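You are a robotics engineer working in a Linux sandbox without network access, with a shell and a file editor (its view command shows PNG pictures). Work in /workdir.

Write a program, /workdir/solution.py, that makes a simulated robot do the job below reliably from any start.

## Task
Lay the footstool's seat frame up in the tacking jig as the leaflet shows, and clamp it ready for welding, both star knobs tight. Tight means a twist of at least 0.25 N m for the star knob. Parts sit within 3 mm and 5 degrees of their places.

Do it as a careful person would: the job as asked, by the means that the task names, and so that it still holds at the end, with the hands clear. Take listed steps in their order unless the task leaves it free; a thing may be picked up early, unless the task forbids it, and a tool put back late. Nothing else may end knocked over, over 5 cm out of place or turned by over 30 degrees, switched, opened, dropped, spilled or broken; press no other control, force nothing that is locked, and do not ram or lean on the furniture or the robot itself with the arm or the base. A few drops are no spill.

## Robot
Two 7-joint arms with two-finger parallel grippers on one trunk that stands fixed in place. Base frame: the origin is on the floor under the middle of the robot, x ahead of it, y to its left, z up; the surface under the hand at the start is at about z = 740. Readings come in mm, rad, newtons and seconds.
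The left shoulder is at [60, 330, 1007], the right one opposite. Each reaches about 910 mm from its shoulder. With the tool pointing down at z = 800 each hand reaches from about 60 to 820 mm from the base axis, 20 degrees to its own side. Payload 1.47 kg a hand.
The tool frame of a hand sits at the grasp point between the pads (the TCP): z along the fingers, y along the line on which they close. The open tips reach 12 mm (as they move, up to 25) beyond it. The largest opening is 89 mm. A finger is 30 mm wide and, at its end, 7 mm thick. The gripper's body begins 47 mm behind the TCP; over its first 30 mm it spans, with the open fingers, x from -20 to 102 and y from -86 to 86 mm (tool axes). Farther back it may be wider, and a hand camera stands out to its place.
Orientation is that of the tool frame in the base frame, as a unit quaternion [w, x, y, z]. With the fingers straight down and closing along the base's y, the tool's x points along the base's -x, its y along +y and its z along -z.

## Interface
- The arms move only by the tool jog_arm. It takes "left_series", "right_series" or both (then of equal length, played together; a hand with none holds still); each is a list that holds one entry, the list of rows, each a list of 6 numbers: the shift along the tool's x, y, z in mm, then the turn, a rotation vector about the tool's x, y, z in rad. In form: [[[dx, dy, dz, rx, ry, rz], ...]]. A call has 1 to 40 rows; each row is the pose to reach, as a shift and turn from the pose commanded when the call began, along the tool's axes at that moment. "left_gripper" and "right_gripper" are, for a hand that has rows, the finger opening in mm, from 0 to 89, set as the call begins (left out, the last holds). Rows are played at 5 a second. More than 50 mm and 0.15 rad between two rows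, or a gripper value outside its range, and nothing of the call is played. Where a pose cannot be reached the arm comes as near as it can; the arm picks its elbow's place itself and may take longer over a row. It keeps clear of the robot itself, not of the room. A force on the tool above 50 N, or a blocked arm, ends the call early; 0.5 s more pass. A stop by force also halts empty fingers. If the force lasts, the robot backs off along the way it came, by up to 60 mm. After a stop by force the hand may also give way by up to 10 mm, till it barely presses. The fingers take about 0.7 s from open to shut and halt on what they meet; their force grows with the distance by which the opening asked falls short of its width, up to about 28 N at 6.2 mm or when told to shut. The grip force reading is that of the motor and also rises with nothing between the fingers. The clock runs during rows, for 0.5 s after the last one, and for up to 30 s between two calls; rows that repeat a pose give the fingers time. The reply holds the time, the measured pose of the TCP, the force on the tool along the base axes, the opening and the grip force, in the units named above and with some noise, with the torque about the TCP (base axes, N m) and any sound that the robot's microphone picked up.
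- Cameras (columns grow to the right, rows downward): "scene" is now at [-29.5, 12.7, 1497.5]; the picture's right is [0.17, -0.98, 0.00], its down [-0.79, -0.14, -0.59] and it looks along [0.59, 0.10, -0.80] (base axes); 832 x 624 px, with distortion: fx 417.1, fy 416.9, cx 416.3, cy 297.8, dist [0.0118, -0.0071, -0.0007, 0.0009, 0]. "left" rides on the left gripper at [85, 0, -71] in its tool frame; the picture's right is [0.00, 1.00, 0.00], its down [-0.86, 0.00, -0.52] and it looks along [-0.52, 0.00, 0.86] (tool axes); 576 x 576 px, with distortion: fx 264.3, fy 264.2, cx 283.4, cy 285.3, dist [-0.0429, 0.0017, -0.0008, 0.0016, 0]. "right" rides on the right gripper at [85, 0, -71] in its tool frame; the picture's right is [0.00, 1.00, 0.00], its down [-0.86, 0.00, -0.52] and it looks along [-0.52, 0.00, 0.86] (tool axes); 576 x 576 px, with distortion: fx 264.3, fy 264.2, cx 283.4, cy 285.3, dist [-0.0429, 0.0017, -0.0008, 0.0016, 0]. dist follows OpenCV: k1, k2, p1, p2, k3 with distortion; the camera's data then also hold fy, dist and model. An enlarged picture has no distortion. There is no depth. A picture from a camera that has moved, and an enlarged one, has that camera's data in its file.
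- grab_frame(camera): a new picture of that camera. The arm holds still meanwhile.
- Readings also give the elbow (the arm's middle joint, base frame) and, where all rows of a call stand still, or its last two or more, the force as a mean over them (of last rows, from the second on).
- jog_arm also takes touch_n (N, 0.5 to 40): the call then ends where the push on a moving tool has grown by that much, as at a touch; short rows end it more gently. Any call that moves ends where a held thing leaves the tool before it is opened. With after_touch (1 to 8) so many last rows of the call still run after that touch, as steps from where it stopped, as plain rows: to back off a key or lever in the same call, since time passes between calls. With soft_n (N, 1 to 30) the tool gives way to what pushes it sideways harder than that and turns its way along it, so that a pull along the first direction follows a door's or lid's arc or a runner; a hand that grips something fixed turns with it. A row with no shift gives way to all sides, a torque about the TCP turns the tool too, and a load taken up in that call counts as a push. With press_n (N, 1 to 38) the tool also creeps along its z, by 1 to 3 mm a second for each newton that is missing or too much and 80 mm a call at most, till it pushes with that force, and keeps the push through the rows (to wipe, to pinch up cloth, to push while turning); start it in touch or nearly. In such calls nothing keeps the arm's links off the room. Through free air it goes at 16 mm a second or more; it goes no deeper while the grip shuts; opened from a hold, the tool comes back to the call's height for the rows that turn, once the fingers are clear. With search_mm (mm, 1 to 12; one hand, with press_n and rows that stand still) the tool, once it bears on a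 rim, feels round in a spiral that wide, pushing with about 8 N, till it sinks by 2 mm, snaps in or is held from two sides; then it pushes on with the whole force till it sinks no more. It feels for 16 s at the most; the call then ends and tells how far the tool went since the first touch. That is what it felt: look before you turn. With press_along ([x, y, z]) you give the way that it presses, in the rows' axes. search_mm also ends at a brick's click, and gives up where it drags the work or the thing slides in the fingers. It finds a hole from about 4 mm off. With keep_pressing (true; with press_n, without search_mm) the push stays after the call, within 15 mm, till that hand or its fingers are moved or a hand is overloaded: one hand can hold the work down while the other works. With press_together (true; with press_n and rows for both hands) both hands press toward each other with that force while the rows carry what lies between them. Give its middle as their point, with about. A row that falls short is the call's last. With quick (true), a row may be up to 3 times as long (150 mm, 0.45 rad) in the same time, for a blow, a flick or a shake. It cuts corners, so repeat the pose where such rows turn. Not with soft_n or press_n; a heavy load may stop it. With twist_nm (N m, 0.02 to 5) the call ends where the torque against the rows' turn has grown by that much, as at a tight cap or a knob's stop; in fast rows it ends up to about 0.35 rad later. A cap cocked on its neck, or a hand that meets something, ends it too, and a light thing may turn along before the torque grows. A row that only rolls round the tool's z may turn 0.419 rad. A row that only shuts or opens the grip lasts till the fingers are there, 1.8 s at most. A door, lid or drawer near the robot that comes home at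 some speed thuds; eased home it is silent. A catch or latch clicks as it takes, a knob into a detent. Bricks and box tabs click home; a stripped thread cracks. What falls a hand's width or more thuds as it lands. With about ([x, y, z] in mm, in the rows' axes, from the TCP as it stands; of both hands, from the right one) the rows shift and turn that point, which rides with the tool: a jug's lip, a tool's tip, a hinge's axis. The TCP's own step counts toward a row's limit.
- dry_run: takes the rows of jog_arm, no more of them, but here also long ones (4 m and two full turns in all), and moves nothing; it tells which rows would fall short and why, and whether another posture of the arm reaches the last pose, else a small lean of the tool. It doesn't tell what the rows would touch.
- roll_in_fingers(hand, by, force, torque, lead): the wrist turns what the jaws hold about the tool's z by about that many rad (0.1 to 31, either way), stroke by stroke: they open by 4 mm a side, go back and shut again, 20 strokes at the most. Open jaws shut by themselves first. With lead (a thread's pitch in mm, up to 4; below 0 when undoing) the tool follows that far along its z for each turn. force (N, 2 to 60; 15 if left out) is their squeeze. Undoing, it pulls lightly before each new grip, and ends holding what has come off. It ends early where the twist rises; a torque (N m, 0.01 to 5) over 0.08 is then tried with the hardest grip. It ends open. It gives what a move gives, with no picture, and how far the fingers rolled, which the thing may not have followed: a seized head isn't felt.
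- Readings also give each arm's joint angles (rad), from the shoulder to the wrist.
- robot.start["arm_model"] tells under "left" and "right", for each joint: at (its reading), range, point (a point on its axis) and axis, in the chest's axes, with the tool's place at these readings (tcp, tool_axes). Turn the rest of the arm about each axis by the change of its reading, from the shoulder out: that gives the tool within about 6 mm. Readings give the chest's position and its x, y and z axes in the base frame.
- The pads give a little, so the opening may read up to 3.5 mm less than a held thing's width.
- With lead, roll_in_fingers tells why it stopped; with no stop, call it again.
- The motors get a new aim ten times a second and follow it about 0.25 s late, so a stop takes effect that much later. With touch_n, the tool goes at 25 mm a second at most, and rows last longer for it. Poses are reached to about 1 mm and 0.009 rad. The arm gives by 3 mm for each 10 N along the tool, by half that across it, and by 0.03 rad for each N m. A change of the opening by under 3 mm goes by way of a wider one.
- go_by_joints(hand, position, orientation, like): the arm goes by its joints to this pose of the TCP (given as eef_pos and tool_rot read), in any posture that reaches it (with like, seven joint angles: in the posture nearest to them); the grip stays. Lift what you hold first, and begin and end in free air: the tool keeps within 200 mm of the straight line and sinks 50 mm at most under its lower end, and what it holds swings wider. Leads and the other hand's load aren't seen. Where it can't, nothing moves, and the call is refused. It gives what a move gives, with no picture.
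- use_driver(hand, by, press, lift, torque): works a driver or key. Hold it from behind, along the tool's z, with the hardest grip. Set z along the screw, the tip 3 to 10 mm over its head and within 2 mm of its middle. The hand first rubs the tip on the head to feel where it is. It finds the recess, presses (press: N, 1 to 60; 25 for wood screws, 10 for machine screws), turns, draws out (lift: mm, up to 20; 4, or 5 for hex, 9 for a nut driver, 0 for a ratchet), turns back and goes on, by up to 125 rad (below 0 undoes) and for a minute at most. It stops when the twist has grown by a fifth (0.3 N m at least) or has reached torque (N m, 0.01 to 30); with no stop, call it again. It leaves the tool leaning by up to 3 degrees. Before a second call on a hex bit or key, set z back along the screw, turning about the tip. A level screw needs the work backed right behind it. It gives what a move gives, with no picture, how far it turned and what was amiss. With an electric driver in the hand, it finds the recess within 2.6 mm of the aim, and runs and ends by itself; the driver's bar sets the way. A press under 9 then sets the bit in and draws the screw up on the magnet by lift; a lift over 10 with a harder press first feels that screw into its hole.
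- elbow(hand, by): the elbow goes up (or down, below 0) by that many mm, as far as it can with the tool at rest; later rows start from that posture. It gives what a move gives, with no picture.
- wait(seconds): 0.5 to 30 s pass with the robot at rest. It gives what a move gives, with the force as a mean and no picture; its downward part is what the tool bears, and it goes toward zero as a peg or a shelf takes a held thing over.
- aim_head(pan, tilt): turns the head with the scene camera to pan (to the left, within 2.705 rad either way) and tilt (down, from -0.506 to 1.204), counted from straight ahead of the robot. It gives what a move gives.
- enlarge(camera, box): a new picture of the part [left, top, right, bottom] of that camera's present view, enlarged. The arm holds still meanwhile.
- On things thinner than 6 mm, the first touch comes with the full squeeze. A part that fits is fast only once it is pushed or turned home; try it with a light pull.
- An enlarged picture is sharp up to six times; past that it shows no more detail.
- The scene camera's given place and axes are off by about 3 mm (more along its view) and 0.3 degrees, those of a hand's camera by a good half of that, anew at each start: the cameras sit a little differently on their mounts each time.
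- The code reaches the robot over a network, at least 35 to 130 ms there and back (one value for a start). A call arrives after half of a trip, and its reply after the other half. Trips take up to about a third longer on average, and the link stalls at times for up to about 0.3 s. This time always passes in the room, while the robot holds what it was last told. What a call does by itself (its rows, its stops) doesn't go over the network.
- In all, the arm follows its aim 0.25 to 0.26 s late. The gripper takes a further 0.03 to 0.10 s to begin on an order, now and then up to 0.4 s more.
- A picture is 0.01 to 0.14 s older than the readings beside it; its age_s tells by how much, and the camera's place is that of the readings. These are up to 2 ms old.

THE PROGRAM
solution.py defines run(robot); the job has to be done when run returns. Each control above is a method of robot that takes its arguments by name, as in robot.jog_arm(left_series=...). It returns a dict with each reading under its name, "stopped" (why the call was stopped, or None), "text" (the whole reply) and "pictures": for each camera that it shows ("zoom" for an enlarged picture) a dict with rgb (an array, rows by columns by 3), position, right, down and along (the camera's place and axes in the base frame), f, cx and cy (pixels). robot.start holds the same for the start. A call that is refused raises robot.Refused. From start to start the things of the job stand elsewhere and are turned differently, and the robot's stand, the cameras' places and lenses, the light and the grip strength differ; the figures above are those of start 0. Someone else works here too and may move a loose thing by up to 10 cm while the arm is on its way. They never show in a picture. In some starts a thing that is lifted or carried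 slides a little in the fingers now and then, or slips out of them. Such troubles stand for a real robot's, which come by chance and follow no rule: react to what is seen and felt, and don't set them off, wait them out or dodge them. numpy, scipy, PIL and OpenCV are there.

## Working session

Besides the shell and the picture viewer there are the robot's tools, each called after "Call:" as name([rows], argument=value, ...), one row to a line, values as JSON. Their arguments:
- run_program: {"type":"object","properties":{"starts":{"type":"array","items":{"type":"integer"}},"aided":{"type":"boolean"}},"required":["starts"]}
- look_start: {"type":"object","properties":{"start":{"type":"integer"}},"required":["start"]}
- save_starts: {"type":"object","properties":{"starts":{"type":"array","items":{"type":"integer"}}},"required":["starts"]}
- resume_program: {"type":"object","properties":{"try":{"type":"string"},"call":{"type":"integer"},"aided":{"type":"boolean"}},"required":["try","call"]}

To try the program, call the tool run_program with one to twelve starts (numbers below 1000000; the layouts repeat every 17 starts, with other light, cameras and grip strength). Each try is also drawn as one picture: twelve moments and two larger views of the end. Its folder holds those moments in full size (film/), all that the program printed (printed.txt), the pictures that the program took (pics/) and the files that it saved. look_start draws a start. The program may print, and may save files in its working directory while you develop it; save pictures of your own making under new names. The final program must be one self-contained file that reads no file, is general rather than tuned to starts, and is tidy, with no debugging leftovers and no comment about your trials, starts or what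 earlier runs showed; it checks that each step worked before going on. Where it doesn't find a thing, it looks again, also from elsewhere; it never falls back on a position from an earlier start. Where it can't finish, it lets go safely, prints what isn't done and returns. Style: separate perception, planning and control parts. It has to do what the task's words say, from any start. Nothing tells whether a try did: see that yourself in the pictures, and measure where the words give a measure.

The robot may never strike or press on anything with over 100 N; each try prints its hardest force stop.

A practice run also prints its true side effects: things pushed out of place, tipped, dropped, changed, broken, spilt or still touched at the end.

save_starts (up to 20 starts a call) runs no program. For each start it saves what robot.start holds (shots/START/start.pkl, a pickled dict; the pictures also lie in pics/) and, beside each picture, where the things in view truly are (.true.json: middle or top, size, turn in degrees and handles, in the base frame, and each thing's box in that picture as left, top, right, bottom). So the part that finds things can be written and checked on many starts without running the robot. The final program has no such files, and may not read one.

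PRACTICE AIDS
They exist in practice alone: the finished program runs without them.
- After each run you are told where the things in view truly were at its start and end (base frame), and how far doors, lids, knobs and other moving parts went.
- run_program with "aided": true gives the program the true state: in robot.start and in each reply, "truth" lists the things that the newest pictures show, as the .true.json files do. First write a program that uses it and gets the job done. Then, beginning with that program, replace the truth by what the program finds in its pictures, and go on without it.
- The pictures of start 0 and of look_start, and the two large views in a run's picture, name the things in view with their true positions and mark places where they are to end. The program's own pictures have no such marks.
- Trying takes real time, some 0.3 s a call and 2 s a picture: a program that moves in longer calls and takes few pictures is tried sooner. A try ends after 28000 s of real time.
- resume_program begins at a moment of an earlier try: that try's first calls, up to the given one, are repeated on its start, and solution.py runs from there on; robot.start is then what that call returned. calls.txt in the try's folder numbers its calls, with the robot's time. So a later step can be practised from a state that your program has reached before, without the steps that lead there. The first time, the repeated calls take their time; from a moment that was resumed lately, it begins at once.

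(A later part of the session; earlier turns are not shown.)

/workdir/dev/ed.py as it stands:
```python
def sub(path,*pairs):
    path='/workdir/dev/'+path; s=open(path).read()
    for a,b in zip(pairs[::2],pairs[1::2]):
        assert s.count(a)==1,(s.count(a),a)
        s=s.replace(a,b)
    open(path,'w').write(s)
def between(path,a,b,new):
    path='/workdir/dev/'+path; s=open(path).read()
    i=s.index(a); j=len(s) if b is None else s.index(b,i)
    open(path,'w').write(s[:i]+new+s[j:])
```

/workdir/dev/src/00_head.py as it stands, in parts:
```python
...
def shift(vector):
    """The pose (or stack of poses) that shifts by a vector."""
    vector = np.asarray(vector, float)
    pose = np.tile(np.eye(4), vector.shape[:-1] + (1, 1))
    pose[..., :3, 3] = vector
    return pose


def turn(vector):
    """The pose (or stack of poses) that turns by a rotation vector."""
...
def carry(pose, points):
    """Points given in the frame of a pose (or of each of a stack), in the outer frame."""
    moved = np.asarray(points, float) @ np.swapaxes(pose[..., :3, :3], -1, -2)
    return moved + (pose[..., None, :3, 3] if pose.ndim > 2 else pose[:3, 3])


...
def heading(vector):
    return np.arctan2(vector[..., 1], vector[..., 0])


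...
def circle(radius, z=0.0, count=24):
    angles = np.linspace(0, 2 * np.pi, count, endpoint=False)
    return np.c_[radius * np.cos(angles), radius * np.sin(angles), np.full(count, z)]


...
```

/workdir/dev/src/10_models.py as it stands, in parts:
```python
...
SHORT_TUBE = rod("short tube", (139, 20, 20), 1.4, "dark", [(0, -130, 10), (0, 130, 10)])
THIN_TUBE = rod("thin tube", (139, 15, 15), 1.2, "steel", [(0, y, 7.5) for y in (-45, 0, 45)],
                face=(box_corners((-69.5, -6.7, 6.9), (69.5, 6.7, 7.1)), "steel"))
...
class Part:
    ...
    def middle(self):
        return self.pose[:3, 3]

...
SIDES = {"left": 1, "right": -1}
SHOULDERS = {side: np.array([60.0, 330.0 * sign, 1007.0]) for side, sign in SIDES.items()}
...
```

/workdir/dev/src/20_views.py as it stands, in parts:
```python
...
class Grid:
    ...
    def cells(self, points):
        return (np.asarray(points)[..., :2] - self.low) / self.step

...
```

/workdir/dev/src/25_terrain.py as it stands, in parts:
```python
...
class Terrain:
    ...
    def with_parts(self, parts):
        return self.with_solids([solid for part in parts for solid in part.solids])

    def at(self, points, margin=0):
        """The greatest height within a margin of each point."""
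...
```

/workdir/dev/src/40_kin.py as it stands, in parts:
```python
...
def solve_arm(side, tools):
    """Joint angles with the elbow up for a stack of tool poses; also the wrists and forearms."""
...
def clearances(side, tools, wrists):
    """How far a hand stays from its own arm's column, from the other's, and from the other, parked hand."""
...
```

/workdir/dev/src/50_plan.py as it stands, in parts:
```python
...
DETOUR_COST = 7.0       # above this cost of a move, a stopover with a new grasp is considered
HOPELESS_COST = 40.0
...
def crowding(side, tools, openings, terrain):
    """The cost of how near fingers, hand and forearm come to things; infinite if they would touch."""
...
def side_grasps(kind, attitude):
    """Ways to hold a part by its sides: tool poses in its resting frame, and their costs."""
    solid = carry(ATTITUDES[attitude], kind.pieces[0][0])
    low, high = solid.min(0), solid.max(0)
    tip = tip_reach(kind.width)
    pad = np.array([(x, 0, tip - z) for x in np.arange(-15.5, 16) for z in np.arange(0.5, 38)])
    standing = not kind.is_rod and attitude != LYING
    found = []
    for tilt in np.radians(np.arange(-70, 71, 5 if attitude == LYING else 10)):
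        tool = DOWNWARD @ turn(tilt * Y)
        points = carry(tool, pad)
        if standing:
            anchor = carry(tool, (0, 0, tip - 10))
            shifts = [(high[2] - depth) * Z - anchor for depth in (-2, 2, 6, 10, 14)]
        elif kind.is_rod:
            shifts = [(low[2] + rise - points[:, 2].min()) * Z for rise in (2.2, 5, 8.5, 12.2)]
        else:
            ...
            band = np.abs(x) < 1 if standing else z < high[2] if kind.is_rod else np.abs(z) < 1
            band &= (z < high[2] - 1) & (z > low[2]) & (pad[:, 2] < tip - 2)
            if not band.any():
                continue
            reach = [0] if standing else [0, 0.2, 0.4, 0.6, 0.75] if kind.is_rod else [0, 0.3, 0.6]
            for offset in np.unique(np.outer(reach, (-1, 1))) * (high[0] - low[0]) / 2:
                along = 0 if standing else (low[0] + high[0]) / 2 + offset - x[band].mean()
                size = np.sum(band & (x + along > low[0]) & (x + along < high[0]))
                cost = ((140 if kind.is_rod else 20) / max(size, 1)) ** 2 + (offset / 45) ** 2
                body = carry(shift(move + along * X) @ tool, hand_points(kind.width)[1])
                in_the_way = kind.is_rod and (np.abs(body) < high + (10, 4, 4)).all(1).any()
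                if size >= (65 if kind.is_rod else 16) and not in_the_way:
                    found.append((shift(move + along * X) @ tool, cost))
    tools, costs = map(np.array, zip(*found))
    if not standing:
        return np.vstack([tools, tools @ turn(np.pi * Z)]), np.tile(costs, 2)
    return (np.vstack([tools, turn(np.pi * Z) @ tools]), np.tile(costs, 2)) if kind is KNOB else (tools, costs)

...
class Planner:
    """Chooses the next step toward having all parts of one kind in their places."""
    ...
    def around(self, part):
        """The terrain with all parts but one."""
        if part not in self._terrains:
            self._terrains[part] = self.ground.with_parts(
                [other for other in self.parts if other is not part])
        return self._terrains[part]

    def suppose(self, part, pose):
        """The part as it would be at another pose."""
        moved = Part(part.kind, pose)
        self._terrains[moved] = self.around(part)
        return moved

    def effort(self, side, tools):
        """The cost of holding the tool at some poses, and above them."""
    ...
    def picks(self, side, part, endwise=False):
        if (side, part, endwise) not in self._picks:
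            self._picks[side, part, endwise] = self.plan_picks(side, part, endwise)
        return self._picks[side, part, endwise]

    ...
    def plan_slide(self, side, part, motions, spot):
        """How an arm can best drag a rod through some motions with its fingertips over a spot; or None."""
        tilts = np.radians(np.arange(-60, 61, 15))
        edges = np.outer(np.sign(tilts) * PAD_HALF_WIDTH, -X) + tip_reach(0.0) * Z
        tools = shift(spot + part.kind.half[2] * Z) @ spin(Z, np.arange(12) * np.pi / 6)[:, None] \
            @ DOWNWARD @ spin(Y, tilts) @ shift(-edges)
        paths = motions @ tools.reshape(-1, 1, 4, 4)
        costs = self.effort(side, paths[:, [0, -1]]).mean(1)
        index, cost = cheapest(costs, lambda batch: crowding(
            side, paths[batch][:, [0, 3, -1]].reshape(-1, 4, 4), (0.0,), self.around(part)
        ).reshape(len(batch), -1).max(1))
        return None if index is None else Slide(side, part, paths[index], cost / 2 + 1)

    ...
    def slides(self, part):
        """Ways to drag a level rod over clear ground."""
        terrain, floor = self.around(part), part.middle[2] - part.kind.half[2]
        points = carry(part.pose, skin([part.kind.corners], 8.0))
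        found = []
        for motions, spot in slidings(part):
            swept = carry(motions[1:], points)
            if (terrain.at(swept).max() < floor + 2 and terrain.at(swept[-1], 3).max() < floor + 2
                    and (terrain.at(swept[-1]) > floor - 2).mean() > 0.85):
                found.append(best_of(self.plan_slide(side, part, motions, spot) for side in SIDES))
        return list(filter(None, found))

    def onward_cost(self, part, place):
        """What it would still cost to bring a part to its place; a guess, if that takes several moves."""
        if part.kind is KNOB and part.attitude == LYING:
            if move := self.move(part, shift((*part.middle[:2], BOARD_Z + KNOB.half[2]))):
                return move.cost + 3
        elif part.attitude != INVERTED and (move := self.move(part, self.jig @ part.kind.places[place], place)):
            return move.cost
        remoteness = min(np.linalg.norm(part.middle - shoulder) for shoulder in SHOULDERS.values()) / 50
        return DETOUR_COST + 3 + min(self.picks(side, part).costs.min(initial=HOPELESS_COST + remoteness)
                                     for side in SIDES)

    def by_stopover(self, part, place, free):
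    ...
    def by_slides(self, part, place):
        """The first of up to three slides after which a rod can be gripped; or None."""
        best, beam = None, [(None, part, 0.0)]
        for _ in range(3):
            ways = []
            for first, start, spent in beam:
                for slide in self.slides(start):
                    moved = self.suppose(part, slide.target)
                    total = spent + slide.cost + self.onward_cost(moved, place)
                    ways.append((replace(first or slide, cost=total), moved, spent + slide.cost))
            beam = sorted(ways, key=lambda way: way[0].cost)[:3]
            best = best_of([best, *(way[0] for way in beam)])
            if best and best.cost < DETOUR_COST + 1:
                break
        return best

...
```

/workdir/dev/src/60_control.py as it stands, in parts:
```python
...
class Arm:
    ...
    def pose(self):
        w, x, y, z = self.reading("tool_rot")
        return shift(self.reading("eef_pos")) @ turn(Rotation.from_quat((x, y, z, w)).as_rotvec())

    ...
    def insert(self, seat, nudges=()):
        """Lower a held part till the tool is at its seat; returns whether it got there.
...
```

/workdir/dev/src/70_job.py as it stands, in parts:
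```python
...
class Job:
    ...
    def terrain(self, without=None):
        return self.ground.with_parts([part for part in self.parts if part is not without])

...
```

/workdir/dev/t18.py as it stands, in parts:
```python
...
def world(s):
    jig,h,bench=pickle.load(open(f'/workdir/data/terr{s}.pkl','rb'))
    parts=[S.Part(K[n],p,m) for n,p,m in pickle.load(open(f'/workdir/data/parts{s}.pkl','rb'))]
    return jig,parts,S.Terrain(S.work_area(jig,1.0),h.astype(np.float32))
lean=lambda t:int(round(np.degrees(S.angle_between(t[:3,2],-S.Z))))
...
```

```bash
cd /workdir/dev && cat > t21.py <<'EOF'
from t18 import *
import cv2
np.set_printoptions(precision=1,suppress=True,linewidth=150)
def upto(s,kind):
    jig,parts,ground=world(s)
    for k in S.LEAFLET_ORDER:
        if k is kind: break
        for i,p in enumerate([p for p in parts if p.kind is k]): p.pose=jig@k.places[i]; p.place=i
    return jig,parts,ground
def hmap(t,name,c=None,r=200):
    im=cv2.applyColorMap(np.clip((t.heights-730)*3,0,255).astype(np.uint8),cv2.COLORMAP_TURBO)
    if c is not None:
        i,j=t.grid.cells(np.array(c)).astype(int); im=np.pad(im,((r,r),(r,r),(0,0)))[i:i+2*r,j:j+2*r]
    return im[::-1,::-1]
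if __name__=='__main__':
  ims=[]
  for s,kind,c in ((4,S.THIN_TUBE,(223,-387)),(4,S.BAR,(443,434)),(13,S.BAR,(915,-396))):
    jig,parts,ground=upto(s,kind); pl=S.Planner(jig,ground,parts)
    p=min([p for p in parts if p.kind is kind],key=lambda p:np.linalg.norm(p.middle[:2]-c))
    ims.append(hmap(ground.with_parts(parts),'',c))
    print(s,kind.name,[pl.picks(sd,p).costs.min(initial=99) for sd in S.SIDES])
    R=[]
    for sl in pl.slides(p):
        q=pl.suppose(p,sl.target); R.append((pl.onward_cost(q,0),sl.cost,*q.middle[:2],np.degrees(S.heading(q.pose[:3,0])),lean(sl.pick),*[pl.picks(sd,q).costs.min(initial=99) for sd in S.SIDES]))
    print(np.array(sorted(R))[:8])
  cv2.imwrite('/tmp/a.png',np.hstack(ims))
EOF
python3 t21.py
```

```text
4 thin tube [np.float64(99.0), np.float64(7.38341553529973)]
[[   4.4    2.   210.1 -398.2   95.9   45.    99.     2.8]
 [   5.5    2.2  210.1 -372.7   95.9   45.    99.     3.6]
 [   5.9    1.5  208.3 -385.4   83.9   45.    99.     3.4]
 [  13.5    1.8  222.9 -403.4   95.9   30.    99.     3.5]]
4 clamp bar [np.float64(99.0), np.float64(99.0)]
[[  6.6   1.  456.2 446.3  -2.3  15.    3.9  99. ]
 [ 13.9   1.2 443.4 451.6  -2.3  30.    3.9  99. ]
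 [ 14.1   1.1 430.7 446.3  -2.3  15.    4.1  99. ]
 [ 59.2   1.2 411.6 465.4  -2.3  30.   99.   99. ]
 [ 59.6   1.  442.2 452.8   9.7  15.   99.   99. ]
 [ 59.6   1.6 438.1 468.3  19.7  30.   99.   99. ]
 [ 59.7   1.3 443.4 478.6  -2.3  30.   99.   99. ]
 [ 60.2   1.2 475.2 465.4  -2.3  30.   99.   99. ]]
13 clamp bar [np.float64(99.0), np.float64(99.0)]
[[  67.     2.4  857.9 -452.5   70.6   60.    99.    99. ]
 [  67.1    2.2  869.5 -395.9   70.6   60.    99.    99. ]
 [  67.3    2.1  882.7 -364.1   70.6   60.    99.    99. ]
 [  67.4    2.3  882.7 -427.8   70.6   60.    99.    99. ]
 [  67.6    2.2  896.5 -395.9   70.6   60.    99.    99. ]
 [  67.6    1.8  897.1 -387.7   58.6   45.    99.    99. ]
 [  67.7    2.2  901.8 -383.2   70.6   60.    99.    99. ]
 [  67.7    2.3  901.8 -408.7   70.6   60.    99.    99. ]]
```

View /tmp/a.png

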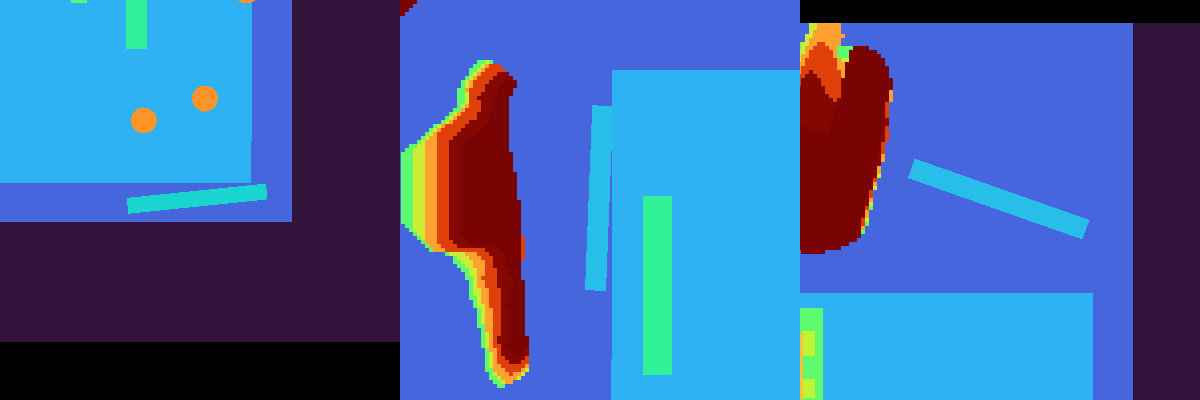

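```bash
cd /workdir && cat > /tmp/e4.py <<'EOF'
import sys; sys.path.insert(0,'/workdir/dev')
from ed import *
P='src/50_plan.py'
sub(P,'''        remoteness = min(np.linalg.norm(part.middle - shoulder) for shoulder in SHOULDERS.values()) / 50
        return DETOUR_COST + 3 + min(self.picks(side, part).costs.min(initial=HOPELESS_COST + remoteness)
                                     for side in SIDES)
''','''        wrists = carry(part.resting_frame, [(-200, 0, 150), (200, 0, 150)])      # of a hand that leans far
        remoteness = min(np.linalg.norm(wrists - shoulder, axis=1).min() for shoulder in SHOULDERS.values())
        return DETOUR_COST + 3 + min(self.picks(side, part).costs.min(initial=HOPELESS_COST + remoteness / 4)
                                     for side in SIDES)
''',
'''+ (offset / 45) ** 2
''','''+ (offset / lever) ** 2
''',
'''    found = []
    for tilt in np.radians(np.arange(-70, 71, 5''','''    lever = 75 if kind in (SHORT_TUBE, THIN_TUBE) else 45       # light rods may be held farther off centre
    found = []
    for tilt in np.radians(np.arange(-70, 71, 5''',
'''        tilts = np.radians(np.arange(-60, 61, 15))''','''        tilts = np.radians(np.arange(-70, 71, 14))''',
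'''            if (terrain.at(swept).max() < floor + 2 and terrain.at(swept[-1], 3).max() < floor + 2
                    and (terrain.at(swept[-1]) > floor - 2).mean() > 0.85):
''','''            footing = terrain.at(carry(motions[-1] @ part.pose, circle(25) * (2, 1, 1))).min()
            if (terrain.at(swept).max() < floor + 2 and terrain.at(swept[-1], 3).max() < floor + 2
                    and footing > floor - 2):
''',
'''"""The first of up to three slides''','''"""The first of up to four slides''',
'''        for _ in range(3):
            ways = []''','''        for _ in range(4):
            ways = []''')
EOF
python3 /tmp/e4.py; cd dev; python3 t18.py 13 4 8 14 & python3 - <<'EOF'
from t21 import *
jig,parts,ground=upto(4,S.THIN_TUBE); pl=S.Planner(jig,ground,parts)
p=min([p for p in parts if p.kind is S.THIN_TUBE],key=lambda p:p.middle[0]); k=pl.picks('right',p)
for i in np.argsort(k.costs)[:4]:
    t=k.tools[i:i+1]; print(k.costs[i].round(1),t[0,:3,3],lean(t[0]),pl.effort('right',t),S.crowding('right',t,(k.openings[i],15),pl.around(p)),S.solve_arm('right',t)[0], S.clearances('right',t,S.solve_arm('right',t)[1]))
EOF
wait
```

```text
7.1 [ 220.4 -361.6  771.1] 40 [4.3] [0.8] [[-0.7 -0.1  0.   2.9  0.5  1.   0.3]] (array([163.5]), array([710.]), array([928.]))
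10.1 [ 220.4 -361.4  773.9] 40 [4.3] [0.8] [[-0.7 -0.1  0.   2.9  0.5  1.   0.3]] (array([163.4]), array([709.8]), array([926.9]))
13 15s long>1 r c4.3 40/40 | **FAIL thin tube [[718.0, -501.0, 747.0]]** | **FAIL clamp bar [[915.0, -396.0, 746.0]]**
4 11s thin>None r c9.7 40/40 | bar slide [13. 13.] 0deg l c7.8 28 | bar>0 l c6.6 30/30
8 43s pinL>NoneL l c6.1 15/15 | bar slide [-35.   6.] -22deg r c9.6 42 | bar slide [-13.  13.] 0deg r c8.2 28 | bar>None r c6.8 20/20 | knobL>NoneL l c5.3 15/15 | knobL>None r c2.2 45/45
14 15s pinL>NoneL l c2.8 10/10 | pinL>NoneL l c7.9 25/25
```

```bash
cd /workdir/dev && sed -i 's/circle(25) \* (2, 1, 1)/circle(13) * (3, 1, 1)/' src/50_plan.py && python3 - <<'EOF'
from t21 import *
jig,parts,ground=upto(13,S.BAR); pl=S.Planner(jig,ground,parts)
p=max([p for p in parts if p.kind is S.BAR],key=lambda p:p.middle[0])
beam=[(p,0)]
for d in range(3):
    R=[]
    for q0,sp in beam:
        for sl in pl.slides(q0):
            q=pl.suppose(p,sl.target); R.append((pl.onward_cost(q,0)+sp+sl.cost,sl.cost,*q.middle[:2],np.degrees(S.heading(q.pose[:3,0])),lean(sl.pick),q))
    R.sort(key=lambda r:r[0]); print(np.array([r[:-1] for r in R[:7]])); beam=[(r[-1],r[1]) for r in R[:3]]
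print('pick cost by pose')
for yaw in (60,55,50,45,40,30,15,0):
    x=825+92*np.cos(np.radians(yaw))+10*np.sin(np.radians(yaw)); o=[]
    for dx in (0,10,20):
        q=pl.suppose(p,S.shift((x+dx,-390,746))@S.turn(np.radians(yaw)*S.Z)); k=pl.picks('right',q)
        o.append((round(float(k.costs.min(initial=99)),1),lean(k.tools[k.costs.argmin()]) if len(k.costs) else 0))
    print(yaw,round(x),o)
EOF
```

```text
[[ 245.7    1.8  897.1 -387.7   58.6   42. ]
 [ 250.5    2.2  869.5 -395.9   70.6   56. ]
 [ 251.2    2.1  882.7 -364.1   70.6   56. ]
 [ 253.1    2.4  857.9 -452.5   70.6   56. ]
 [ 256.4    2.3  882.7 -427.8   70.6   56. ]
 [ 256.9    2.3  896.5 -395.9   70.6   56. ]
 [ 257.2    2.3  901.8 -383.2   70.6   56. ]]
[[ 243.6    1.8  884.4 -375.    58.6   56. ]
 [ 245.6    1.8  884.4 -400.4   58.6   42. ]
 [ 246.4    1.9  897.1 -369.7   58.6   56. ]
 [ 248.4    1.5  864.7 -364.1   70.6   42. ]
 [ 249.1    2.   897.1 -405.7   58.6   42. ]
 [ 250.     2.1  909.9 -375.    58.6   56. ]
 [ 250.6    1.5  869.5 -377.9   70.6   42. ]]
[[ 244.1    1.7  884.4 -382.4   58.6   42. ]
 [ 244.3    1.8  884.4 -382.4   58.6   56. ]
 [ 244.8    1.7  884.4 -393.    58.6   42. ]
 [ 246.9    1.7  884.4 -418.4   58.6   42. ]
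 [ 247.     1.7  884.4 -420.    58.6   42. ]
 [ 247.6    1.8  897.1 -387.7   58.6   56. ]
 [ 247.6    1.8  897.1 -387.7   58.6   42. ]]
pick cost by pose
60 880 [(99.0, 0), (99.0, 0), (99.0, 0)]
55 886 [(99.0, 0), (99.0, 0), (99.0, 0)]
50 892 [(99.0, 0), (99.0, 0), (99.0, 0)]
45 897 [(7.5, 60), (8.6, 60), (99.0, 0)]
40 902 [(6.5, 60), (7.3, 60), (8.2, 60)]
30 910 [(5.7, 60), (6.0, 60), (6.6, 60)]
15 916 [(6.5, 30), (7.2, 30), (7.9, 30)]
0 917 [(6.2, 30), (6.6, 30), (7.2, 30)]
```

```bash
cd /workdir && ls dev dev/src && wc -l dev/src/*.py && cat dev/build.sh dev/all10.sh && df -h /workdir | tail -1 && ls runs
```

```text
dev:
a.txt
all10.sh
b.txt
ba.py
ba14.pkl
ba2.py
ba3.py
base.py
build.sh
carve.py
collect.py
dbg.py
ed.py
exp.py
jig.png
kin0.py
leaf.png
load.py
log.py
m.png
med.npy
mont.py
scenes0.png
scenes12.png
scenes6.png
src
t1.py
t10.py
t11.py
t12.py
t13.py
t14.py
t15.py
t16.py
t17.py
t18.py
t19.py
t2.py
t20.py
t21.py
t3.py
t4.py
t5.py
t6.py
t7.py
t8.py
t9.py
truth.py
vis.py
vload.py

dev/src:
00_head.py
10_models.py
20_views.py
25_terrain.py
30_parts.py
40_kin.py
50_plan.py
60_control.py
70_job.py
  107 dev/src/00_head.py
  164 dev/src/10_models.py
  281 dev/src/20_views.py
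   91 dev/src/25_terrain.py
  275 dev/src/30_parts.py
  106 dev/src/40_kin.py
  433 dev/src/50_plan.py
  205 dev/src/60_control.py
  359 dev/src/70_job.py
 2021 total
#!/bin/bash
cd /workdir; cat dev/src/*.py "$@" > solution.py; python3 -m py_compile solution.py
export OMP_NUM_THREADS=1 OPENBLAS_NUM_THREADS=1; (python3 $1 0 1 2 3 4 5 6 7 8 > a.txt 2>&1 &  python3 $1 9 10 11 12 13 14 15 16 > b.txt 2>&1; wait); cat a.txt b.txt
/dev/vda        252G  3.1G   79G   4% /
002_start9
003_start8
004_start14
005_start14
006_start8
007_start8
009_start13
009_start14
009_start15
009_start16
010_start0
010_start5
011_start0
011_start15
012_start13
012_start4
013_start13
013_start4
014_start18
014_start19
014_start20
014_start21
014_start25
014_start30
015_start4
```

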